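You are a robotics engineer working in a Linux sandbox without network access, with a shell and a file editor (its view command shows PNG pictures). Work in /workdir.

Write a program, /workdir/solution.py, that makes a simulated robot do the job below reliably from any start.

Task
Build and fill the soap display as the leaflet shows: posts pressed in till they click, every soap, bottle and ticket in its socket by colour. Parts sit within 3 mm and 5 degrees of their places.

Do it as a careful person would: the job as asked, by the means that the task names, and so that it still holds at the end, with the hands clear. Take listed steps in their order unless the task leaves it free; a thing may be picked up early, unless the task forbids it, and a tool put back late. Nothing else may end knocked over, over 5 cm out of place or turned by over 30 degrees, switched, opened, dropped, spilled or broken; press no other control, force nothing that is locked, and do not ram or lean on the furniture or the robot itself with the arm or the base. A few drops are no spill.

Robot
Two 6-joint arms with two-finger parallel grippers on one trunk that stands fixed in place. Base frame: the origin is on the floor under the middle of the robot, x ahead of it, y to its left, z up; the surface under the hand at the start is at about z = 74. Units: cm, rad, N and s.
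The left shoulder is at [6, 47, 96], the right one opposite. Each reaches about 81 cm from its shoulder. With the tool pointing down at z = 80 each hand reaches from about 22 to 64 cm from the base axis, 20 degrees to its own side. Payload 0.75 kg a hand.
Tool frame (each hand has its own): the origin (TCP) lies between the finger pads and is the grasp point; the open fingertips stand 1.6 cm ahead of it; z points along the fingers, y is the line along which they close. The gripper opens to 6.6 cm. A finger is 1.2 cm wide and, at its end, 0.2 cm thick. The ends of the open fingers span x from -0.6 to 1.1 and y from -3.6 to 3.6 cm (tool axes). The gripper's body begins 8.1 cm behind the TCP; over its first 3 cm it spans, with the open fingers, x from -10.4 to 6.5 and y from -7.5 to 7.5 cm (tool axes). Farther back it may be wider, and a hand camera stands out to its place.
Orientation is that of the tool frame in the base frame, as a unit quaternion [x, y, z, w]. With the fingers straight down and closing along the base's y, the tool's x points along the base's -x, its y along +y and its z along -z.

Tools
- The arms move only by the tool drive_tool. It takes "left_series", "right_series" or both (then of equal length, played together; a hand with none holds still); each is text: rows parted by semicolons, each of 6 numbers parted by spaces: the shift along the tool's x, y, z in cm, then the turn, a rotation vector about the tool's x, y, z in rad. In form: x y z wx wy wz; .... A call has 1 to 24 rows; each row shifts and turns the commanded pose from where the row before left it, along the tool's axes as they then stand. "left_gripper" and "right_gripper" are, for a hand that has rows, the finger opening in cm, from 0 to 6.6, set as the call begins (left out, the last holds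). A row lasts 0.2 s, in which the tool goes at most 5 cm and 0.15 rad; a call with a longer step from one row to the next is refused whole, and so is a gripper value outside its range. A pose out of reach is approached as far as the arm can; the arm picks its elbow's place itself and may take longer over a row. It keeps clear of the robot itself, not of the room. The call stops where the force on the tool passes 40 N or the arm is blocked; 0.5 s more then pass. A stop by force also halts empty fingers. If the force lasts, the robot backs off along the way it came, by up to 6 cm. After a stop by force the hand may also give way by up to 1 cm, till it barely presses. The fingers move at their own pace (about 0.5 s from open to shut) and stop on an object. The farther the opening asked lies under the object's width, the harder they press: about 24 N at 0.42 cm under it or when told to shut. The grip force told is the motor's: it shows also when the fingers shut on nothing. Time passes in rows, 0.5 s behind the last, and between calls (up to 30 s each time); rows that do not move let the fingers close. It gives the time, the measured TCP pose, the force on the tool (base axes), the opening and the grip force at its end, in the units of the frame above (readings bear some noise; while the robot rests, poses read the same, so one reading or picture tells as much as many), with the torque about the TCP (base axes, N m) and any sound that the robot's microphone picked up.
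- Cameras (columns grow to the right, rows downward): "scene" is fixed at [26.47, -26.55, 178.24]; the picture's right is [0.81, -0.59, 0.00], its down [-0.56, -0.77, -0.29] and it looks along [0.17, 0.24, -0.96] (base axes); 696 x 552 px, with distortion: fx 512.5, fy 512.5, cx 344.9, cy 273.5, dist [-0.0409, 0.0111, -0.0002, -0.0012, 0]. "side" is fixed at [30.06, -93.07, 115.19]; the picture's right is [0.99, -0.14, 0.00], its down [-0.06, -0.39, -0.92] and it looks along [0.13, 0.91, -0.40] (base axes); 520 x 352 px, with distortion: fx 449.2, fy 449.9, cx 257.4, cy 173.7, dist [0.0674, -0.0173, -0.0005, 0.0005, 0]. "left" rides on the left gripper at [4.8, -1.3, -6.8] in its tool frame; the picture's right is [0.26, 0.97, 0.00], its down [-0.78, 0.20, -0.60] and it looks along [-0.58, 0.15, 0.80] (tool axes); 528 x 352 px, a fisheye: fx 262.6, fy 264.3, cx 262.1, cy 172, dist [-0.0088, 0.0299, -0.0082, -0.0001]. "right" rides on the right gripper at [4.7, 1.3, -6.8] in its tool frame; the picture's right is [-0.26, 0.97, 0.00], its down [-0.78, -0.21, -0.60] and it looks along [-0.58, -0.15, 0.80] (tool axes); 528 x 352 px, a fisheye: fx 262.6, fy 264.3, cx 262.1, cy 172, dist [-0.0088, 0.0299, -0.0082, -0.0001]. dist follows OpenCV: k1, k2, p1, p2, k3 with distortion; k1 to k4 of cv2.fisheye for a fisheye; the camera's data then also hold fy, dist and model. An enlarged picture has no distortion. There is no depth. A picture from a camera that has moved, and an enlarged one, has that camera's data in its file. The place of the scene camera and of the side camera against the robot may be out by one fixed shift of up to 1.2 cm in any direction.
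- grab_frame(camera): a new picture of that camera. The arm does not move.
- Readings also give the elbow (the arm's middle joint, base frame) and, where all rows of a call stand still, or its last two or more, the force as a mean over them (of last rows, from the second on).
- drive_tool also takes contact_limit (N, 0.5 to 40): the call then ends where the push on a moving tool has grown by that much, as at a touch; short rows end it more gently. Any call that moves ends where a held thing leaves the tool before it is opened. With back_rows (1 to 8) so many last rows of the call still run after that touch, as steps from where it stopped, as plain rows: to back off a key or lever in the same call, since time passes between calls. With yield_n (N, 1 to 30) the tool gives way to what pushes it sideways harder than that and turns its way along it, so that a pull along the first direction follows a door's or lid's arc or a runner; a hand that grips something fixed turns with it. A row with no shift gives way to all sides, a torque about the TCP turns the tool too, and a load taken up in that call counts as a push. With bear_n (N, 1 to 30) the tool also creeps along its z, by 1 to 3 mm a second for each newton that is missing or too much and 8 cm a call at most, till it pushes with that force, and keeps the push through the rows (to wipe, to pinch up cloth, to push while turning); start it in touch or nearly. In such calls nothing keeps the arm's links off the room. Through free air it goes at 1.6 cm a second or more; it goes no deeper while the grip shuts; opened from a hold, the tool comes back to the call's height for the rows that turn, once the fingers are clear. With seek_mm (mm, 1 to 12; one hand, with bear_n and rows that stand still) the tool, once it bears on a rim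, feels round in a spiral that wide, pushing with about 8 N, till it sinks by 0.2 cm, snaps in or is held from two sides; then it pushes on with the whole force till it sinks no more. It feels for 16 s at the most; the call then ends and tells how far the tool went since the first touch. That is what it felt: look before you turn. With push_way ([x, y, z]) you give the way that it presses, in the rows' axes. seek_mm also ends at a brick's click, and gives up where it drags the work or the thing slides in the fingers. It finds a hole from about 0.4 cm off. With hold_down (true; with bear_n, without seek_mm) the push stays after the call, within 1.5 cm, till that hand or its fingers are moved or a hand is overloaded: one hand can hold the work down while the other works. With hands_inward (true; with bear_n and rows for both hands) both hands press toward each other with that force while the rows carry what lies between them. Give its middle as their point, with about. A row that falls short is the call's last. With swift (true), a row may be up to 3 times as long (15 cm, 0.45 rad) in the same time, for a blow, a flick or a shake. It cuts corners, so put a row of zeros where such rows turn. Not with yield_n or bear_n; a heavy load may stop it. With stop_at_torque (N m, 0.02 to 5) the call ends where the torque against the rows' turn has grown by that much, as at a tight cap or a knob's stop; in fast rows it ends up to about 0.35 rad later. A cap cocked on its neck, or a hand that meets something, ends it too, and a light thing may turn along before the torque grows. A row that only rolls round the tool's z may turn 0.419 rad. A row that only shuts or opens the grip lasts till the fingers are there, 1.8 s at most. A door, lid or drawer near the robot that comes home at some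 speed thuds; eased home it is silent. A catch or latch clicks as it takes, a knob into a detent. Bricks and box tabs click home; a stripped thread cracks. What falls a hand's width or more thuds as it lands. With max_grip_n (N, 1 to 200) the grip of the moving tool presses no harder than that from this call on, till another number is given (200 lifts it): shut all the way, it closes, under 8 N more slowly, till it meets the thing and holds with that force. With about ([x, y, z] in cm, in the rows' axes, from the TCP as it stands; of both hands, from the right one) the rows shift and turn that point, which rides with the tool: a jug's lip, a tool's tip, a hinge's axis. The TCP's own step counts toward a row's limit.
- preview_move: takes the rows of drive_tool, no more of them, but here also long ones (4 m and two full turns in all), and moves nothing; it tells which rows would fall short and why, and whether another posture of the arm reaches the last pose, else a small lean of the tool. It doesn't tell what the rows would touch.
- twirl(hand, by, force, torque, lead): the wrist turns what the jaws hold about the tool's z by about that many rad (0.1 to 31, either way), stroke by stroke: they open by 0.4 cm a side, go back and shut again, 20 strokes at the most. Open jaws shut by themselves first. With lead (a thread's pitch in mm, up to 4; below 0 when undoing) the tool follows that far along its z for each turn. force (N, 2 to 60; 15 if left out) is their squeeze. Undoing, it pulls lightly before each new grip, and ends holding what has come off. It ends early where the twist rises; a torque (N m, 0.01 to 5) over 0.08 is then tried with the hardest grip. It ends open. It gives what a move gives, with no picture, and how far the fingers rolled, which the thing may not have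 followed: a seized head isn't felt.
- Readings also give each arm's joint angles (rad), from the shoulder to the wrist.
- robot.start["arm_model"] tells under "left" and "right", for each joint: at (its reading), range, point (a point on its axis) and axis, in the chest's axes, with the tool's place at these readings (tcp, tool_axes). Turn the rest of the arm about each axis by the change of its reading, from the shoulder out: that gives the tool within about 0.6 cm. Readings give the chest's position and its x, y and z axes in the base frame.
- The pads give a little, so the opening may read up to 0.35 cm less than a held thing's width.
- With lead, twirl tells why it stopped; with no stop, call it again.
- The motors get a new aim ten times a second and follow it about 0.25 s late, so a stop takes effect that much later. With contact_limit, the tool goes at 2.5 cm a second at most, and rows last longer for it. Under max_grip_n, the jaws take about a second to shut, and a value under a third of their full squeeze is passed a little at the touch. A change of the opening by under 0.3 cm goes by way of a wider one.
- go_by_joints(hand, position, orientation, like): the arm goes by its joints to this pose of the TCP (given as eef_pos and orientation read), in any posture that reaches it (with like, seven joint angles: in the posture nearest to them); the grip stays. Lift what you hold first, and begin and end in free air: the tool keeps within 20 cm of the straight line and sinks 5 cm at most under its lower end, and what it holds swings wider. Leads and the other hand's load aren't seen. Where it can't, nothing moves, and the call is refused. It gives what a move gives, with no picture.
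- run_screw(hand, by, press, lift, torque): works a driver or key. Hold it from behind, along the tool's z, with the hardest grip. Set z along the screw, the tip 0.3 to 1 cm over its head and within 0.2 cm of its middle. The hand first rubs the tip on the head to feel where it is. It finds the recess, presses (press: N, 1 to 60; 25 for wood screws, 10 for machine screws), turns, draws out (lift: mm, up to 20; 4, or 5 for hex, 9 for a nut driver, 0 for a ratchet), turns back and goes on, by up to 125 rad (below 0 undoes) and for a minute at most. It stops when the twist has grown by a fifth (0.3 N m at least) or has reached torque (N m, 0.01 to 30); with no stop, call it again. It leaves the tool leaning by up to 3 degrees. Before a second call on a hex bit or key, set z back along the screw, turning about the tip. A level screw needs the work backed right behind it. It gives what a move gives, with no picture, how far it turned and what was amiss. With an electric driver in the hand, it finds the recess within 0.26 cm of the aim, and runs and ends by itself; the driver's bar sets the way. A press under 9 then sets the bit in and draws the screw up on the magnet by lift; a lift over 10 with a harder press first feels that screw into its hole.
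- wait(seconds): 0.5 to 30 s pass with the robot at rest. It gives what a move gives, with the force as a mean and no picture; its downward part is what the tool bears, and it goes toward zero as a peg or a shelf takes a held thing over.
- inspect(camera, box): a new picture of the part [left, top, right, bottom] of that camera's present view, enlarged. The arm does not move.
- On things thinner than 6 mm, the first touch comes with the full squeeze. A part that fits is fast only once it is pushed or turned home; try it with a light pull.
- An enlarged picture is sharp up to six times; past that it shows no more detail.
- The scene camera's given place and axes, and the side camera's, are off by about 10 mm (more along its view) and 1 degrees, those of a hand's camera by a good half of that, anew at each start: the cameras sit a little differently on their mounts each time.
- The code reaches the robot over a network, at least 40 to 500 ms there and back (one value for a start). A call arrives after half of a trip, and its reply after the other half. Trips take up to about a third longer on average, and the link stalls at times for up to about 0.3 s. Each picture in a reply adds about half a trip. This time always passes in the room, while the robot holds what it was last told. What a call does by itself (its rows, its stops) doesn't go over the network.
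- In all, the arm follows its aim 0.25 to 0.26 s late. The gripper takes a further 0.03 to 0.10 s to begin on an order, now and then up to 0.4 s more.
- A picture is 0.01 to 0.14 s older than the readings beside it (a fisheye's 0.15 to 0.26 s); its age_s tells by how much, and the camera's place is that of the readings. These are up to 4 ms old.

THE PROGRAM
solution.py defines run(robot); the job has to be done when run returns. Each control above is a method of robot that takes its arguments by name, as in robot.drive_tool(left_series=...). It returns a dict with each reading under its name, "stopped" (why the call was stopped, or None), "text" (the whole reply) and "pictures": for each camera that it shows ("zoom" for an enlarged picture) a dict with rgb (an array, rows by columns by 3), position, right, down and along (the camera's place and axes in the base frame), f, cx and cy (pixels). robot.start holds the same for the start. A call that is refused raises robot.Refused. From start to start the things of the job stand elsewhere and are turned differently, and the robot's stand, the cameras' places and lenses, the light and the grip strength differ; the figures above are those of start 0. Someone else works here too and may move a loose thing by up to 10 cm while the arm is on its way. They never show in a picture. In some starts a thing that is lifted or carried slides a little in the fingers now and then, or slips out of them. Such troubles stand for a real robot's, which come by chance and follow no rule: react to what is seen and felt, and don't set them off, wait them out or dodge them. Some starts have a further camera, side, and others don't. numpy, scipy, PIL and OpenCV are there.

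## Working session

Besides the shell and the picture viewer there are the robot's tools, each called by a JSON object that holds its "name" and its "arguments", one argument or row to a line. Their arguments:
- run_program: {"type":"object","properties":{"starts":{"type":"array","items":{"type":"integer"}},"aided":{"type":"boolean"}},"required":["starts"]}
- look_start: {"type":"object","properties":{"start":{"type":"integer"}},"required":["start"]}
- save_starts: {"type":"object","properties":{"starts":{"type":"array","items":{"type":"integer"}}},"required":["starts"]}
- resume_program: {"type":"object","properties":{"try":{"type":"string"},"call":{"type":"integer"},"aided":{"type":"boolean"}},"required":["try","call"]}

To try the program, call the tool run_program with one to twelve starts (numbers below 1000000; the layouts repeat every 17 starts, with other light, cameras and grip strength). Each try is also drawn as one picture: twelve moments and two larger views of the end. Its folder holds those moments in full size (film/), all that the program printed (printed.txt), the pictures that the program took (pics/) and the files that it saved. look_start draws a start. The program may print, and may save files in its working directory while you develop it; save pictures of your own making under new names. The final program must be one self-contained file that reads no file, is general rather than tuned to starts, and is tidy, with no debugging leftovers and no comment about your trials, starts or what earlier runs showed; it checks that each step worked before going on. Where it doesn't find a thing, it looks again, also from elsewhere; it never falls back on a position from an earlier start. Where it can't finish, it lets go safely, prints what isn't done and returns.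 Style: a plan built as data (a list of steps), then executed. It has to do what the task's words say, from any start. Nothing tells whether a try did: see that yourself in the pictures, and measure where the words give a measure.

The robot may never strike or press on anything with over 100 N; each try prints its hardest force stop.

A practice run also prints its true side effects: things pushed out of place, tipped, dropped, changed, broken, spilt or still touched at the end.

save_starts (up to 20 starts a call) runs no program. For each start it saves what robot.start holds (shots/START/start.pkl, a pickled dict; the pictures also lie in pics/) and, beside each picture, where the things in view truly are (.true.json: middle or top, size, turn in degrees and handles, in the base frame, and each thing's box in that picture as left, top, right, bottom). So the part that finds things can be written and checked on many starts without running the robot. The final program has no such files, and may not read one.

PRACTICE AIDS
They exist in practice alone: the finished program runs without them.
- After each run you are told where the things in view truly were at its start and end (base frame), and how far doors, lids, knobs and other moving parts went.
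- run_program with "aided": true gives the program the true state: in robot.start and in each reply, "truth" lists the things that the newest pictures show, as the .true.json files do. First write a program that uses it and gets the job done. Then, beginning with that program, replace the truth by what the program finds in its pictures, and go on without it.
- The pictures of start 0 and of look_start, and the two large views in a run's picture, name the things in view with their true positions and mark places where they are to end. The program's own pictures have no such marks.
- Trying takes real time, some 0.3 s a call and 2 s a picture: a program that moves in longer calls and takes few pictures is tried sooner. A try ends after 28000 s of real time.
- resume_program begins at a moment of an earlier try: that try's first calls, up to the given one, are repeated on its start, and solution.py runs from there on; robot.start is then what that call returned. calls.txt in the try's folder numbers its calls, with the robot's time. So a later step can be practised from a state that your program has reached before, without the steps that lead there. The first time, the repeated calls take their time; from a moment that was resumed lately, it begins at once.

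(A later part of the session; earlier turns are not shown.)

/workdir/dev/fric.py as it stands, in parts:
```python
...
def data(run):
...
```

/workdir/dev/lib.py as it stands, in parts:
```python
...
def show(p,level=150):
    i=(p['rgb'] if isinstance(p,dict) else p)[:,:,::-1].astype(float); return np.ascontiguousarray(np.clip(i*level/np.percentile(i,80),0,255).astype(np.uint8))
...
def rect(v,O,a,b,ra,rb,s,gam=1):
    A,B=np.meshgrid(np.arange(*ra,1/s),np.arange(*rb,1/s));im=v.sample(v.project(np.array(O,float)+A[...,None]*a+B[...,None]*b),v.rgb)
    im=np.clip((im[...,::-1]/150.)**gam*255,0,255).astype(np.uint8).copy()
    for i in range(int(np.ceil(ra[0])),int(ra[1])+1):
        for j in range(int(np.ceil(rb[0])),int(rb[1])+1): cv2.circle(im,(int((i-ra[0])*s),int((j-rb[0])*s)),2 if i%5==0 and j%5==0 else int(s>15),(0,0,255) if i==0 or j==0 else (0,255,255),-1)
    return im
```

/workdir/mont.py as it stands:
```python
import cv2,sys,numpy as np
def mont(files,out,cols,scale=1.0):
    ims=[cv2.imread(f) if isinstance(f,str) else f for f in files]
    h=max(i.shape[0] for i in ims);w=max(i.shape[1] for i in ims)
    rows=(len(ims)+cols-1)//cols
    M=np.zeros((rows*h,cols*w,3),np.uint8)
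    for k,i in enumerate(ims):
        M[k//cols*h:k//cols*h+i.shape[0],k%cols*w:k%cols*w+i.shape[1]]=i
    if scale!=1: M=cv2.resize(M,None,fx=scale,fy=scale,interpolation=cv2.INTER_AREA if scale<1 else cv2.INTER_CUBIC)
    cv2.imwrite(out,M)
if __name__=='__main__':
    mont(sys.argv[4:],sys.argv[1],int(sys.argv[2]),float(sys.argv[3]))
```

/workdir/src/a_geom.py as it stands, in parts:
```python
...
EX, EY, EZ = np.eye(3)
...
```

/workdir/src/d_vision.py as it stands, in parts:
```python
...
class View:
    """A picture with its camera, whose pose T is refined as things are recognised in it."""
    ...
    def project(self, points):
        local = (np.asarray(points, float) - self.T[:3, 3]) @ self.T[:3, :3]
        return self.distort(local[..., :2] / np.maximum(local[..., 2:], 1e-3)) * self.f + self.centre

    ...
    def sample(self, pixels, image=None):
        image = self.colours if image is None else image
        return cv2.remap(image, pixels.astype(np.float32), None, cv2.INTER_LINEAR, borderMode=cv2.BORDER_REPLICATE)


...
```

```bash
cd /workdir && cat src/c_parts.py src/d_vision.py
```

```text
# ---------------------------------------------------------------- the kit

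TABLE = 74.0


class Shape:
    """A rigid part: solid blocks, and points along its edges with the two faces that meet there."""

    def __init__(self, spacing):
        self.spacing = spacing
        self.blocks = []
        self.drums = []
        self.edges = np.zeros((0, 10))

    def edge(self, a, b, face, other, rim=False):
        count = max(3, int(norm(b - a) / self.spacing))
        points = a + np.outer((np.arange(count) + 0.8) / (count + 0.6), b - a)
        self.edges = np.vstack([self.edges, np.c_[points, np.tile([*face, *other, rim], (count, 1))]])

    def block(self, middle, size, joined=(), edges=True):
        """A box; `joined` lists its faces (axis, sign) that lie against another block."""
        middle, half = np.array(middle, float), np.array(size) / 2
        self.blocks.append((middle, half))
        E = np.eye(3)
        for k, s, t in itertools.product(range(3 * edges), (-1, 1), (-1, 1)):
            i, j = (k + 1) % 3, (k + 2) % 3
            if (i, s) not in joined and (j, t) not in joined:
                centre = middle + (s * E[i] + t * E[j]) * half
                self.edge(centre - E[k] * half, centre + E[k] * half, s * E[i], t * E[j])
        return self

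    def pocket(self, middle, size):
        half = np.array([*size, 0]) / 2
        for out, along in ((EX, EY), (-EX, EY), (EY, EX), (-EY, EX)):
            self.edge(middle + (out - along) * half, middle + (out + along) * half, EZ, -out, rim=True)

    def ring(self, middle, radius, face, rim):
        for a in np.linspace(0, 2 * math.pi, 18, endpoint=False):
            out = about_z(a)[:, 0]
            self.edges = np.vstack([self.edges, [*(middle + radius * out), *face, *(-out if rim else out), rim]])

    def drum(self, low, high, radius, paint=None):
        self.drums.append((low, high, radius, paint))
        return self.block((0, 0, (low + high) / 2), (1.8 * radius, 1.8 * radius, high - low), edges=False)


# The base's frame lies in its top face, x to the right and y to the back; parts have theirs in their foot.
SUPPORT_SLOTS = [(-12.3, 2.6), (12.3, 2.6)]
POST_HOLES = [(-8.0, 6.6), (8.0, 6.6)]
COLUMNS = [-11.2, -5.6, 0.0, 5.6, 11.2]
SOAP_ROW, TICKET_ROW = -2.9, -6.7
BOTTLE_WELLS = [-8.1, -2.7, 2.7, 8.1]


def kit():
    base = Shape(0.8).block((0, 0, -1.1), (29.0, 16.4, 2.2))
    for (sx, sy), (px, py) in zip(SUPPORT_SLOTS, POST_HOLES):
        base.pocket((sx, sy, 0), (1.28, 3.28))
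        base.pocket((px, py, 0), (1.28, 1.06))
    for x in COLUMNS:
        base.pocket((x, SOAP_ROW, 0), (4.16, 2.76))
        base.pocket((x, TICKET_ROW, 0), (3.4, 0.6))
    shelf = Shape(0.7).block((0, 0, 0.9), (28.4, 5.2, 1.8))
    for x, _ in SUPPORT_SLOTS:
        shelf.pocket((x, 0, 1.8), (1.32, 3.32))
    for x in BOTTLE_WELLS:
        shelf.ring((x, 0, 1.8), 1.68, EZ, rim=True)
    return {"base": base, "shelf": shelf,
            "header": Shape(0.6).block((0, 0, 3.5), (22.0, 0.6, 7.0)),
            "soap": Shape(0.35).block((0, 0, 3.3), (4.0, 2.6, 6.6)),
            "ticket": Shape(0.2).block((0, 0, 1.7), (3.3, 0.5, 3.4))}


SHAPES = kit()


class Thing:
    def __init__(self, kind, paint, T):
        self.kind, self.paint, self.T = kind, paint, T
        self.shape = SHAPES[kind]

    def boxes(self, T=None):
        T = self.T if T is None else T
        return [(T @ pose(middle), half) for middle, half in self.shape.blocks]


# ---------------------------------------------------------------- pictures

# hue and its tolerance (degrees), least and most saturation, all measured against the grey table
PAINTS = {"wood": (33, 16, 0.22, 0.92), "orange": (38, 8, 0.78, 3.0), "yellow": (54, 9, 0.62, 3.0),
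          "green": (115, 28, 0.2, 1.0), "teal": (181, 14, 0.3, 3.0), "blue": (209, 14, 0.33, 3.0),
          "purple": (274, 25, 0.22, 1.2), "pink": (-12, 22, 0.2, 0.9)}
OPPONENT = np.array([[2, -1, -1] / np.sqrt(6), [0, 1, -1] / np.sqrt(2), [1 / 3] * 3], np.float32)


def ramp(x, middle, width):
    return np.clip((x - middle) / width + 0.5, 0, 1)


def likeness(colours, paint):
    """How much colours (relative to the table's) look like a paint, from 0 to 1."""
    a, b, light = np.moveaxis(np.log(colours) @ OPPONENT.T, -1, 0)
    saturation = np.hypot(a, b)
    if paint == "white":
        return ramp(saturation, 0.24, -0.1) * ramp(light, -0.75, 0.3)
    if paint == "dark":
        return ramp(saturation, 0.26, -0.1) * ramp(light, -0.45, -0.2)
    if paint == "black":
        return ramp(saturation, 0.26, -0.1) * ramp(light, -1.15, -0.3)
    hue, tolerance, least, most = PAINTS[paint]
    off = np.abs(wrap(np.degrees(np.arctan2(b, a)) - hue, 360))
    return ramp(off, tolerance, -7) * ramp(saturation, least, 0.12) * ramp(saturation, most, -0.15)


class View:
    """A picture with its camera, whose pose T is refined as things are recognised in it."""

    def __init__(self, picture, grey=None):
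        self.rgb = np.asarray(picture["rgb"])
        axes = np.c_[picture["right"], picture["down"], picture["along"]]
        self.T = pose(picture["position"], Rotation.from_matrix(axes).as_matrix())
        self.f = np.array([picture["f"], picture.get("fy", picture["f"])], float)
        self.centre = np.array([picture["cx"], picture["cy"]], float)
        self.k = np.array(picture.get("dist", np.zeros(5)), float)
        self.fisheye = picture.get("model") == "fisheye"
        self.size = np.array(self.rgb.shape[1::-1])
        grey = self.commonest_grey() if grey is None else grey
        self.colours = (cv2.GaussianBlur(self.rgb.astype(np.float32), (0, 0), 0.7) + 4) / np.float32(grey)
        self.hidden_by = []

    def commonest_grey(self):
        pixels = cv2.blur(self.rgb, (5, 5))[::4, ::4].reshape(-1, 3) + 4.0
        pixels = pixels[np.linalg.norm(np.log(pixels) @ OPPONENT[:2].T, axis=1) < 0.3]
        return np.median(pixels[pixels.sum(1) >= np.median(pixels.sum(1))], axis=0)

    def distort(self, xy):
        k, r2 = self.k, np.sum(xy * xy, -1, keepdims=True)
        if self.fisheye:
            r = np.sqrt(r2) + 1e-9
            t = np.arctan(r)
            return xy / r * t * np.polyval([*k[3::-1], 1], t * t)
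        r2 = np.minimum(r2, 2.0)
        return xy * np.polyval([k[4], k[1], k[0], 1], r2) + 2 * xy * (xy @ k[[3, 2]])[..., None] + r2 * k[[3, 2]]

    def project(self, points):
        local = (np.asarray(points, float) - self.T[:3, 3]) @ self.T[:3, :3]
        return self.distort(local[..., :2] / np.maximum(local[..., 2:], 1e-3)) * self.f + self.centre

    def rays(self, pixels):
        wanted = (np.asarray(pixels, float) - self.centre) / self.f
        xy = wanted.copy()
        for _ in range(20):
            xy += wanted - self.distort(xy)
        return unit(np.concatenate([xy, np.ones_like(xy[..., :1])], -1)) @ self.T[:3, :3].T

    def on_level(self, pixels, z):
        rays = self.rays(pixels)
        return self.T[:3, 3] + rays * (z - self.T[2, 3]) / rays[..., 2:]

    def shows(self, pixels, margin=3):
        return np.all((pixels > margin) & (pixels < self.size - 1 - margin), axis=-1)

    def sample(self, pixels, image=None):
        image = self.colours if image is None else image
        return cv2.remap(image, pixels.astype(np.float32), None, cv2.INTER_LINEAR, borderMode=cv2.BORDER_REPLICATE)


def blocked(eye, points, boxes):
    """Which points are hidden from the eye by any of the boxes."""
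    hit = np.zeros(len(points), bool)
    for T, half in boxes:
        start = (eye - T[:3, 3]) @ T[:3, :3]
        way = (points - eye) @ T[:3, :3] + 1e-9
        a, b = (-half - start) / way, (half - start) / way
        enter, leave = np.minimum(a, b).max(1), np.maximum(a, b).min(1)
        hit |= (enter < leave) & (enter < 1) & (enter > 0)
    return hit


OUTLINE, CREASE, RIM = 0, 1, 2


class Contour:
    """The points of a thing's edges that a view should show, and the picture's evidence across them."""

    def __init__(self, view, thing, boxes):
        self.view, self.thing = view, thing
        eye = apply(inv(thing.T), view.T[:3, 3])
        E = thing.shape.edges
        points, one, two = E[:, :3], E[:, 3:6], E[:, 6:9]
        sight = unit(eye - points)
        first, second = np.sum(sight * one, 1), np.sum(sight * two, 1)
        rim = E[:, 9] > 0
        keep = np.where(rim, first > 0.15, np.maximum(first, second) > 0.08)
        inward = np.where((rim | (first > second))[:, None], -two, -one)
        sort = np.where(rim, RIM, np.where(np.minimum(first, second) > 0.02, CREASE, OUTLINE))
        rows = [np.c_[points, np.cross(one, two), inward, sort][keep]]
        paints = [thing.shape.drums[-1][3] if thing.shape.drums else thing.paint] * int(keep.sum())
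        for (low, high, radius, paint), side in itertools.product(thing.shape.drums, (-1, 1)):
            out = about_z(heading(eye) + side * math.acos(min(1, radius / norm(eye[:2]))))[:, 0]
            for z in np.arange(low + 0.3, high - 0.2, thing.shape.spacing):
                rows.append([[*(radius * out + z * EZ), *EZ, *-out, OUTLINE]])
                paints.append(paint or thing.paint)
        rows = np.vstack(rows)
        world = apply(thing.T, rows[:, :3])
        pixels = view.project(world)
        along = view.project(apply(thing.T, rows[:, :3] + 0.01 * rows[:, 3:6])) - pixels
        inside = view.project(apply(thing.T, rows[:, :3] + 0.01 * rows[:, 6:9])) - pixels
        normals = unit(along[:, ::-1] * [1, -1])
        normals *= -np.sign(np.sum(normals * inside, 1, keepdims=True) + 1e-12)
        keep = view.shows(pixels) & ((world - view.T[:3, 3]) @ view.T[:3, 2] > 1)
        keep[keep] = ~blocked(view.T[:3, 3], world[keep], boxes)
        self.points, self.pixels, self.normals = rows[keep, :3], pixels[keep], normals[keep]
        self.sort, self.paints = rows[keep, 9], np.array(paints)[keep]

    def scan(self, reach):
        """Score each offset along each normal as the place of the edge."""
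        self.reach = reach = int(reach)
        offsets = np.arange(-reach - 3, reach + 4)
        line = self.pixels[:, None] + offsets[:, None] * self.normals[:, None]
        side = 1.5 * (self.normals[:, ::-1] * [1, -1])[:, None]
        colours = sum(self.view.sample(line + k * side) for k in (-1, 0, 1)) / 3
        step = colours[:, 4:-2] - colours[:, 2:-4]
        self.slope = np.linalg.norm(step, axis=2)
        contrast = self.slope / (np.linalg.norm(colours[:, 3:-3], axis=2) + 0.25)
        own = np.zeros(colours.shape[:2], np.float32)
        for paint in set(self.paints):
            own[self.paints == paint] = likeness(colours[self.paints == paint], paint)
        inner, outer = np.maximum(own[:, :-6], own[:, 1:-5]), np.minimum(own[:, 6:], own[:, 5:-1])
        sort = self.sort[:, None]
        distinct = np.where(np.isin(self.paints, ("white", "wood")), 0.4, 0.9)[:, None]
        weight = np.where(sort == OUTLINE, 1 - distinct * outer, np.where(sort == CREASE, 0.6 * outer, step.sum(2) < 0))
        finger = np.where(sort == RIM, 0, 0.7 * likeness(colours[:, 6:], "black"))
        strength = np.clip(contrast - 0.012, 0, None)
        self.score = strength / (strength + 0.06) * inner * weight * (1 - finger)
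        return self

    def pick(self, count=3):
        """Keep the best few edge candidates of each point, to a fraction of a pixel."""
        before, at, after = self.slope[:, :-2], self.slope[:, 1:-1], self.slope[:, 2:]
        score = np.where((at > before) & (at >= after), self.score[:, 1:-1], 0)
        place = np.arange(1 - self.reach, self.reach) + np.clip(
            0.5 * (after - before) / np.maximum(2 * at - before - after, 1e-6), -0.5, 0.5)
        best = np.argsort(-score, axis=1)[:, :count]
        self.offsets, self.weights = np.take_along_axis(place, best, 1), np.take_along_axis(score, best, 1)
        return self

    def moved(self):
        """The points' present places, their offsets from where they were scanned, and its gradient."""
        world = apply(self.thing.T, self.points)
        nearby = world + np.vstack([np.zeros(3), 0.01 * np.eye(3)])[:, None]
        offsets = np.sum((self.view.project(nearby) - self.pixels) * self.normals, -1)
        return world, offsets[0], (offsets[1:] - offsets[0]).T / 0.01

    def match(self, offset, blur):
        """Each point's miss to its likeliest candidate, and the belief in that match."""
        miss = self.offsets - offset[:, None]
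        belief = self.weights ** 2 * np.exp(-0.5 * (miss / blur) ** 2)
        total = belief.sum(1)
        return (belief * miss).sum(1) / (total + 1e-9), total / (total + 0.04)


def contours(views, things, around):
    boxes = [(T, half - 0.03) for thing in around for T, half in thing.boxes()]
    found = [Contour(view, thing, boxes + view.hidden_by) for view in views for thing in things]
    return [c for c in found if len(c.points) > 2]


def spread(shift, turn):
    """A pose covariance from standard deviations of shift and turn."""
    return np.diag(np.r_[np.broadcast_to(shift, 3), np.broadcast_to(turn, 3)] ** 2)


def twist_rows(world, gradient, origin):
    return np.c_[gradient, np.cross(world - origin, gradient)]


def search(body, covariance, found):
    """Move a view or thing to the pose within its uncertainty that lays most contour on edges."""
    if not found:
        return
    sign = -1 if isinstance(body, View) else 1
    root = np.linalg.cholesky(covariance)
    J = np.vstack([sign * twist_rows(*c.moved()[::2], body.T[:3, 3]) for c in found]) @ root
    reach = int(np.clip(3 * np.percentile(np.linalg.norm(J, axis=1), 80), 6, 90))
    every = 1 + len(J) // 350
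    score = np.vstack([c.scan(reach).score for c in found]).astype(np.float32)[::every]
    J = J[::every]
    random, rows = np.random.default_rng(0), np.arange(len(J))
    tries, width = np.zeros((1, 6)), 1.2
    for count in (2500, 1000, 800, 600):
        blur = max(1, int(reach * width / 14))
        soft = cv2.blur(cv2.dilate(score, np.ones((1, 2 * blur - 1))), (2 * blur + 1, 1))
        soft[:, [0, -1]] = 0
        tries = np.vstack([tries, tries[random.integers(len(tries), size=count)] + width * random.normal(size=(count, 6))])
        columns = np.clip(tries @ J.T + reach + 0.5, 0, 2 * reach).astype(int)
        merit = soft[rows, columns].mean(1) - 0.002 * np.sum(tries ** 2, 1)
        tries, width = tries[np.argsort(-merit)[:12]], width * 0.4
    body.T = nudged(body.T, root @ tries[0])


class Fit:
    """Adjusts views and things, each within its covariance, till the things' edges lie on the pictures'."""

    def __init__(self, views, things, free, around, priors=None, reaches=(8, 4)):
        self.slots = {body: slice(6 * i, 6 * i + 6) for i, body in enumerate(free)}
        priors = {body: (priors or {}).get(body, body.T) for body in free}
        stiffness = {body: np.linalg.inv(covariance) for body, covariance in free.items()}
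        for reach in reaches:
            self.contours = [c.scan(reach).pick() for c in contours(views, things, around)]
            for blur in np.geomspace(reach / 2.5, max(0.7, reach / 7), 4):
                H, pull = np.zeros((6 * len(free),) * 2), np.zeros(6 * len(free))
                for body, slot in self.slots.items():
                    H[slot, slot], pull[slot] = stiffness[body], stiffness[body] @ gap(body.T, priors[body])
                for c in self.contours:
                    world, offset, gradient = c.moved()
                    c.miss, c.belief = c.match(offset, blur)
                    J = np.zeros((len(world), len(pull)))
                    for body, sign in ((c.view, -1), (c.thing, 1)):
                        if body in free:
                            J[:, self.slots[body]] = sign * twist_rows(world, gradient, body.T[:3, 3])
                    weighted = J.T * c.belief / (blur ** 2 + 0.02 ** 2 * np.sum(gradient ** 2, 1))
                    H += weighted @ J
                    pull += weighted @ c.miss
                self.covariance = np.linalg.inv(H)
                step = self.covariance @ pull
                for body, slot in self.slots.items():
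                    body.T = nudged(body.T, step[slot])

    def support(self, *bodies):
        """The share and the number of the contour points of these things or views that found an edge."""
        beliefs = [c.belief for c in self.contours if all(b is c.thing or b is c.view for b in bodies)]
        found = np.concatenate(beliefs + [np.zeros(1)]) > 0.4
        return found.mean(), int(found.sum())

    def doubt(self, body):
        return self.covariance[self.slots[body], self.slots[body]]
```

```bash
cd /workdir && cat dev/rec.py dev/lib.py dev/exp_head.py dev/calib2.py dev/fric.py
```

```text
# ---- development recorder
import pickle, time, builtins, traceback
class Rec:
    def __init__(self, robot):
        self._r=robot; self.start=robot.start; self.Refused=robot.Refused
        self._f=open('calls.pkl','wb'); self.n=0; self.t=0; self._save('start',{},robot.start)
    def _save(self,name,k,r):
        r=dict(r)
        if r.get('pictures'):
            r['pictures']={c:dict(p,rgb=cv2.imencode('.png',p['rgb'],[cv2.IMWRITE_PNG_COMPRESSION,1])[1]) for c,p in r['pictures'].items()}
        pickle.dump((name,k,r),self._f); self._f.flush()
    def __getattr__(self,name):
        fn=getattr(self._r,name)
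        def call(**k):
            r=fn(**k); self.n+=1; self.t=r.get('time',self.t); self._save(name,k,r); return r
        return call
_logf=None
def log(*a):
    global _logf
    if _logf is None: _logf=open('log.txt','w')
    with np.printoptions(precision=3,suppress=True,linewidth=200):
        builtins.print(*[round(x,3) if isinstance(x,float) else x for x in a],file=_logf,flush=True)
import glob,pickle,sys,os,json
for _f in sorted(glob.glob('/workdir/src/*.py')): exec(compile(open(_f).read(),_f,'exec'))
sys.path.insert(0,'/workdir')
from mont import mont
np.set_printoptions(precision=3,suppress=True,linewidth=200)
def calls(run):
    f=open(glob.glob(f'/workdir/runs/*{run}')[0]+'/calls.pkl','rb');out=[]
    while True:
        try: out.append(pickle.load(f))
        except Exception: return out
def pic(c,cam=None):
    p=c[2]['pictures'];p=dict(p[cam] if cam else list(p.values())[0])
    p['rgb']=cv2.imdecode(p['rgb'],1);return p
def show(p,level=150):
    i=(p['rgb'] if isinstance(p,dict) else p)[:,:,::-1].astype(float); return np.ascontiguousarray(np.clip(i*level/np.percentile(i,80),0,255).astype(np.uint8))
def chains(st):
    ch=pose(st['chest position'],np.array(st['chest axes']).T)
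    return {s:Chain(st['arm_model'][s],ch) for s in('left','right')}
def readT(r,s): return pose(r[s+'_eef_pos'],Rotation.from_quat(r[s+'_orientation']).as_matrix())
def draw(fit,view,scale=1):
    im=cv2.resize(show(view.rgb),None,fx=scale,fy=scale,interpolation=cv2.INTER_CUBIC)
    for c in fit.contours:
        if c.view is view:
            for p,b in zip(view.project(apply(c.thing.T,c.points)),c.belief):
                cv2.circle(im,tuple((((p+.5)*scale-.5)*8).astype(int)),8,(0,255,0) if b>.4 else (0,0,255),-1,cv2.LINE_AA,3)
    return im
def truth_things(tr):
    out=[]
    for t in tr:
        n=t['name'].split();R=about_z(np.radians(t['yaw']));c=np.array(t['centre'])
        foot=c-[0,0,t['size'][2]/2]
        if n[-1]=='base': out.append(Thing('base','wood',pose(c+[0,0,1.1],R)))
        elif n[-1]=='shelf': out.append(Thing('shelf','wood',pose(foot,R)))
        elif n[-1]=='board': out.append(Thing('header','teal',pose(foot,R)))
        elif n[-1]=='box': out.append(Thing('soap',n[0],pose(foot,R)))
        elif n[-1]=='ticket': out.append(Thing('ticket',n[0],pose(foot,R)))
    return out
def readq(ch,r,h):
    T=readT(r,h);q=np.array(r[h+'_joint angles'])[JOINTS]
    W=np.r_[[1/.006]*3,[1/.0006]*3];J=ch.jacobian(q)*W[:,None]
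    return q+np.linalg.solve(J.T@J+np.eye(6)/.0004**2,J.T@(W*gap(ch.forward(q),T)))
def rect(v,O,a,b,ra,rb,s,gam=1):
    A,B=np.meshgrid(np.arange(*ra,1/s),np.arange(*rb,1/s));im=v.sample(v.project(np.array(O,float)+A[...,None]*a+B[...,None]*b),v.rgb)
    im=np.clip((im[...,::-1]/150.)**gam*255,0,255).astype(np.uint8).copy()
    for i in range(int(np.ceil(ra[0])),int(ra[1])+1):
        for j in range(int(np.ceil(rb[0])),int(rb[1])+1): cv2.circle(im,(int((i-ra[0])*s),int((j-rb[0])*s)),2 if i%5==0 and j%5==0 else int(s>15),(0,0,255) if i==0 or j==0 else (0,255,255),-1)
    return im
class X:
    def __init__(s,robot):
        s.r=Rec(robot);st=s.st=robot.start
        ch=pose(st['chest position'],np.array(st['chest axes']).T)
        s.C={h:Chain(st['arm_model'][h],ch) for h in('left','right')};s.cmd={}
    def go(s,h,q):
        T=s.C[h].forward(q)
        r=s.r.go_by_joints(hand=h,position=T[:3,3].tolist(),orientation=Rotation.from_matrix(T[:3,:3]).as_quat().tolist(),like=[float(v) for v in np.insert(np.array(q,float),2,0)])
        s.cmd[h]=T;return r
    def q(s,r,h):
        T=pose(r[h+'_eef_pos'],Rotation.from_quat(r[h+'_orientation']).as_matrix());q=np.array(r[h+'_joint angles'])[JOINTS]
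        W=np.r_[[1/.006]*3,[1/.0006]*3];J=s.C[h].jacobian(q)*W[:,None]
        return q+np.linalg.solve(J.T@J+np.eye(6)/.0004**2,J.T@(W*gap(s.C[h].forward(q),T)))
    def drive(s,h,qs,**k):
        rows=[]
        for q in qs:
            T=q if np.shape(q)==(4,4) else s.C[h].forward(q);D=inv(s.cmd[h])@T;s.cmd[h]=T
            rows.append(' '.join('%.6f'%v for v in [*D[:3,3],*rotvec(D[:3,:3])]))
        return s.r.drive_tool(**{h+'_series':';'.join(rows)},**k)
    def zoom(s,cam,c,rad):
        v=View(s.r.grab_frame(camera=cam)['pictures'][cam]) if cam!='scene' else View(s.st['pictures'][cam])
        u=v.project(c);h=v.f[0]*rad/norm(c-v.T[:3,3])
        return s.r.inspect(camera=cam,box=[int(x) for x in np.clip([*(u-h),*(u+h)],0,[*v.size,*v.size])])
exec(open('/workdir/dev/lib.py').read())
from scipy.optimize import least_squares
def grav(ch,q):
    T,P,A=ch.links(q)
    ms=[(.8,(P[1]+2*P[2])/3,2),(.8,(P[2]+P[3])/2,3),(.9,apply(T,[-1.5,0,-12]),6)]
    return np.array([sum(m*9.81*np.cross(c-P[j],-EZ)@A[j]/100 for m,c,k in ms if j<k) for j in range(6)])
for n in [0,7,16]:
  out,_=pickle.load(open(f'/workdir/dev/cal{n}.pkl','rb'));CH=chains(pickle.load(open(f'/workdir/shots/{n}/start.pkl','rb')))
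  for s in CH:
    ch=CH[s];O=[o for o in out if o['s']==s];prev=np.array([-.9,0,1.5,0,1.5,0])
    for o in O:
        o['q']=ch.nearest(o['read'],o['q']);o['g']=grav(ch,o['q']);o['dir']=np.sign(o['q']-prev);prev=o['q']
    O=[o for o in O if o['sup'][0]>.45]
    def res(x,use):
        x=x*use;r=[]
        for o in O:
            g=o['g'];dq=x[:6]+x[6:12]*g+x[12:18]*np.tanh(g/.02)+x[30:36]*o['dir']
            T=ch.forward(o['q']+dq)@inv(ch.forward(o['q']))@o['T0']@pose(x[18:21],rot(x[21:24]))
            T=shifted(turned(T,x[27:30],ch.shoulder),x[24:27])
            r.append(gap(T,o['T'])/[.1,.1,.1,.004,.004,.004])
        return np.r_[np.ravel(r),x/np.r_[[.04]*6,[.03]*6,[.02]*6,[.5]*3,[.01]*3,[.5]*3,[.01]*3,[.01]*6]]
    for name,use in [('off+cam',[1,0,0,1,0,0]),('+flex',[1,1,0,1,0,0]),('+lash',[1,1,1,1,0,0]),('+dir',[1,1,1,1,0,1]),('+base',[1,1,1,1,1,1])]:
        u=np.repeat(use,6);r=least_squares(res,np.zeros(36),args=(u,),loss='soft_l1');e=r.fun[:-36].reshape(-1,6)*[.1,.1,.1,.004*57.3,.004*57.3,.004*57.3]
        print(n,s,name,(1.48*np.median(abs(e),0)).round(2),end=' | ' if name!='+base' else '\n')
    print((r.x.reshape(6,6)).round(3).tolist())
exec(open('/workdir/dev/lib.py').read())
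def gfe(ch,q):
    T,P,A=ch.links(q)
    ms=[(P[2],2),(P[3],3),(apply(T,[0,0,-10]),6),(apply(T,[-8,0,-10]),6)]
    return np.array([[9.81*np.cross(c-P[j],-EZ)@A[j]/100*(j<k) for c,k in ms] for j in range(6)])
def data(run):
    C=calls(run);CH=chains(C[0][2]);cmd={};out=[]
    for n,k,r in C[1:]:
        if n=='go_by_joints': h=k['hand'];cmd[h]=pose(k['position'],Rotation.from_quat(k['orientation']).as_matrix())
        elif n=='drive_tool':
            for row in k[h+'_series'].split(';'):
                v=np.array(row.split(),float);cmd[h]=cmd[h]@pose(v[:3],rot(v[3:]))
        if n=='wait':
            ch=CH[h];q=readq(ch,r,h);qc=ch.nearest(cmd[h],q)
            tau=ch.jacobian(q).T@np.r_[np.array(r.get(h+'_mean force',r[h+'_ft_force']))/100,r[h+'_torque']]
            out.append((h,q,q-qc,tau,gfe(ch,q)))
    return out
for run in ['007_start0','006_start0','006_start7','006_start16']:
    D=data(run)
    for h in ('right','left'):
        d=[x for x in D if x[0]==h]
        if not d: continue
        print(run,h,len(d))
        for j in range(6):
            y=np.array([x[2][j] for x in d])*1000;A=np.array([[x[3][j],x[4][j]@[.9,.5,.7,.1],1] for x in d])
            c=np.linalg.solve(A.T@A+1e-5*np.eye(3),A.T@y);print('  j',j,c.round(1),'sd %.1f -> %.1f'%(y.std(),(y-A@c).std()),'tau %.2f'%A[:,0].std(),end='\n' if j%2 else '')
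```

```bash
cd /workdir && ls v | tail -50; ls runs; ls shots/0 shots/0/pics; cat dev/calib1.py; cat mont.py; cat solution.py | tail -40
```

```text
a.png
b.png
c.png
002_start1
003_start1
004_start0
004_start11
004_start16
004_start3
004_start6
004_start9
005_start9
006_start0
006_start16
006_start7
007_start0
008_start0
008_start7
009_start0
shots/0:
pics
start.pkl

shots/0/pics:
000_left.json
000_left.png
000_left.true.json
000_right.json
000_right.png
000_right.true.json
000_scene.json
000_scene.png
000_scene.true.json
000_side.json
000_side.png
000_side.true.json
exec(open('/workdir/dev/lib.py').read())
import time
for n in [0,7,16]:
    C=calls(f'006_start{n}');th=truth_things([c for c in C if c[0]=='grab_frame'][0][2]['truth']);CH=chains(C[0][2]);out=[];ims=[];views=[]
    for c in C[1:]:
        if 'time' in c[2]: last=c[2]
        if c[0]=='grab_frame' and c[1]['camera'] in CH:
            s=c[1]['camera'];t=time.time();v=View(pic(c));T0=v.T.copy();cov=spread(.8,.045)
            search(v,cov,contours([v],th,th));f=Fit([v],th,{v:cov},th,{v:T0})
            out.append(dict(s=s,read=readT(last,s),q=np.array(last[s+'_joint angles'])[JOINTS],T0=T0,T=v.T,sup=f.support(v)));views.append(v)
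            if len(out)%10==1: print(n,s,gap(T0,v.T),f.support(v),round(time.time()-t,2));ims.append(draw(f,v))
    good=[v for v,o in zip(views,out) if o['sup'][0]>.45]
    fr={v:spread(2,.1) for v in good[::3]};fr.update({t:spread([.04,.04,.01],[.001,.001,.007]) for t in th})
    f=Fit(good[::3],th,fr,th,reaches=(5,3))
    for v,o in zip(views,out):
        f=Fit([v],th,{v:spread(2,.1)},th,reaches=(4,));o['T']=v.T;o['sup']=f.support(v)
    print(np.round([o['sup'][0] for o in out],2))
    pickle.dump((out,[(t.kind,t.paint,t.T) for t in th]),open(f'/workdir/dev/cal{n}.pkl','wb'))
    if n==0: mont(ims,'v/a.png',3)
import cv2,sys,numpy as np
def mont(files,out,cols,scale=1.0):
    ims=[cv2.imread(f) if isinstance(f,str) else f for f in files]
    h=max(i.shape[0] for i in ims);w=max(i.shape[1] for i in ims)
    rows=(len(ims)+cols-1)//cols
    M=np.zeros((rows*h,cols*w,3),np.uint8)
    for k,i in enumerate(ims):
        M[k//cols*h:k//cols*h+i.shape[0],k%cols*w:k%cols*w+i.shape[1]]=i
    if scale!=1: M=cv2.resize(M,None,fx=scale,fy=scale,interpolation=cv2.INTER_AREA if scale<1 else cv2.INTER_CUBIC)
    cv2.imwrite(out,M)
if __name__=='__main__':
    mont(sys.argv[4:],sys.argv[1],int(sys.argv[2]),float(sys.argv[3]))
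        def call(**k):
            r=fn(**k); self.n+=1; self.t=r.get('time',self.t); self._save(name,k,r); return r
        return call
_logf=None
def log(*a):
    global _logf
    if _logf is None: _logf=open('log.txt','w')
    with np.printoptions(precision=3,suppress=True,linewidth=200):
        builtins.print(*[round(x,3) if isinstance(x,float) else x for x in a],file=_logf,flush=True)
class X:
    def __init__(s,robot):
        s.r=Rec(robot);st=s.st=robot.start
        ch=pose(st['chest position'],np.array(st['chest axes']).T)
        s.C={h:Chain(st['arm_model'][h],ch) for h in('left','right')};s.cmd={}
    def go(s,h,q):
        T=s.C[h].forward(q)
        r=s.r.go_by_joints(hand=h,position=T[:3,3].tolist(),orientation=Rotation.from_matrix(T[:3,:3]).as_quat().tolist(),like=[float(v) for v in np.insert(np.array(q,float),2,0)])
        s.cmd[h]=T;return r
    def q(s,r,h):
        T=pose(r[h+'_eef_pos'],Rotation.from_quat(r[h+'_orientation']).as_matrix());q=np.array(r[h+'_joint angles'])[JOINTS]
        W=np.r_[[1/.006]*3,[1/.0006]*3];J=s.C[h].jacobian(q)*W[:,None]
        return q+np.linalg.solve(J.T@J+np.eye(6)/.0004**2,J.T@(W*gap(s.C[h].forward(q),T)))
    def drive(s,h,qs,**k):
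        rows=[]
        for q in qs:
            T=q if np.shape(q)==(4,4) else s.C[h].forward(q);D=inv(s.cmd[h])@T;s.cmd[h]=T
            rows.append(' '.join('%.6f'%v for v in [*D[:3,3],*rotvec(D[:3,:3])]))
        return s.r.drive_tool(**{h+'_series':';'.join(rows)},**k)
    def zoom(s,cam,c,rad):
        v=View(s.r.grab_frame(camera=cam)['pictures'][cam]) if cam!='scene' else View(s.st['pictures'][cam])
        u=v.project(c);h=v.f[0]*rad/norm(c-v.T[:3,3])
        return s.r.inspect(camera=cam,box=[int(x) for x in np.clip([*(u-h),*(u+h)],0,[*v.size,*v.size])])
def run(robot):
    x=X(robot);h='right';C=x.C[h]
    x.go('left',[-.9,0,1.5,0,1.5,0]);x.go('right',[-1.2,0,1.5,0,1.5,0])
    for c,r in [([62.4,27.2,78.6],8),([58,-38,77],9),([80,12,86],24),([42,-26,75],14),([50,-5,76],25),([50,-62,76],14)]: x.zoom('side',np.array(c,float),r)
    q=np.array([.6,.2,1.7,.3,1.1,.5])
    for c,yaw,tilt,rad in [([48.5,-30,74.7],1.5,.9,3),([48.5,-30,74.7],1.5,.9,9)]:
        R=about_z(yaw)@about_y(np.pi-tilt);T=pose(np.array(c)-R@[1,0,13],R)
        q=C.nearest(T,q);x.go(h,q);x.r.wait(seconds=.5);x.zoom(h,np.array(c,float),rad)
```

View /workdir/start0/pics/000_scene.png

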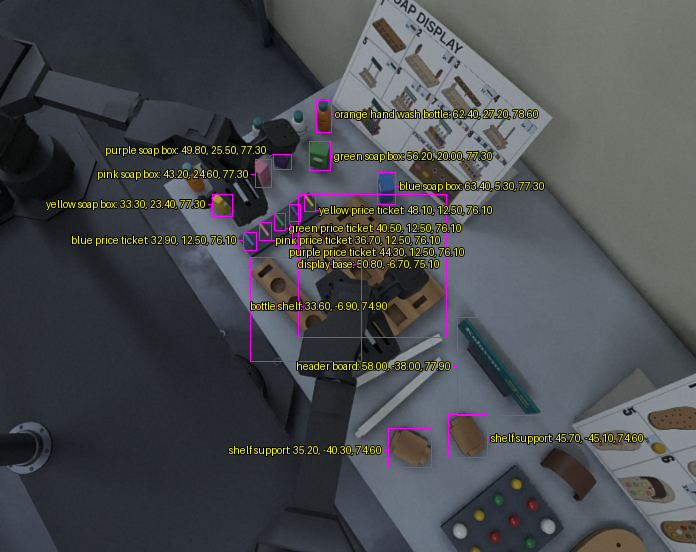

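View /workdir/start0/pics/000_side.png

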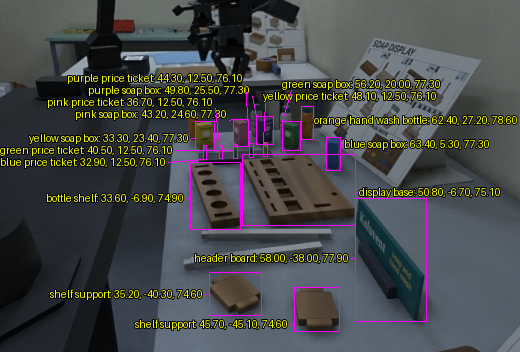

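```bash
cd /workdir && cat > /tmp/a.py <<'E'
exec(open('/workdir/dev/lib.py').read())
d=pickle.load(open('runs/004_start0/data.pkl','rb'));print(d.keys())
p=d['leaf'];p=p if 'rgb' in p else p['pictures']['zoom']
cv2.imwrite('v/a.png',cv2.resize(show(p,200),None,fx=1.6,fy=1.6,interpolation=cv2.INTER_CUBIC))
ims=[]
for n in range(17):
    st=pickle.load(open(f'shots/{n}/start.pkl','rb'));v=View(st['pictures']['scene'])
    im=rect(v,[0,0,75],-EY,-EX,(-55,60),(-90,-15),4);im=im.copy()
    A,B=np.meshgrid(np.arange(55,-60,-.25),np.arange(90,15,-.25));im=show(v.sample(v.project(np.stack([B,A,A*0+75],-1)),v.rgb),170)
    cv2.putText(im,str(n),(5,20),0,.7,(0,0,255),2);ims.append(im)
mont(ims[:9],'v/b.png',3);mont(ims[9:],'v/c.png',3)
E
python3 /tmp/a.py
```

```text
dict_keys(['scene', 'truth', 'base', 'shelf', 'posts', 'right', 'rack', 'g1', 'g2', 'leaf'])
```

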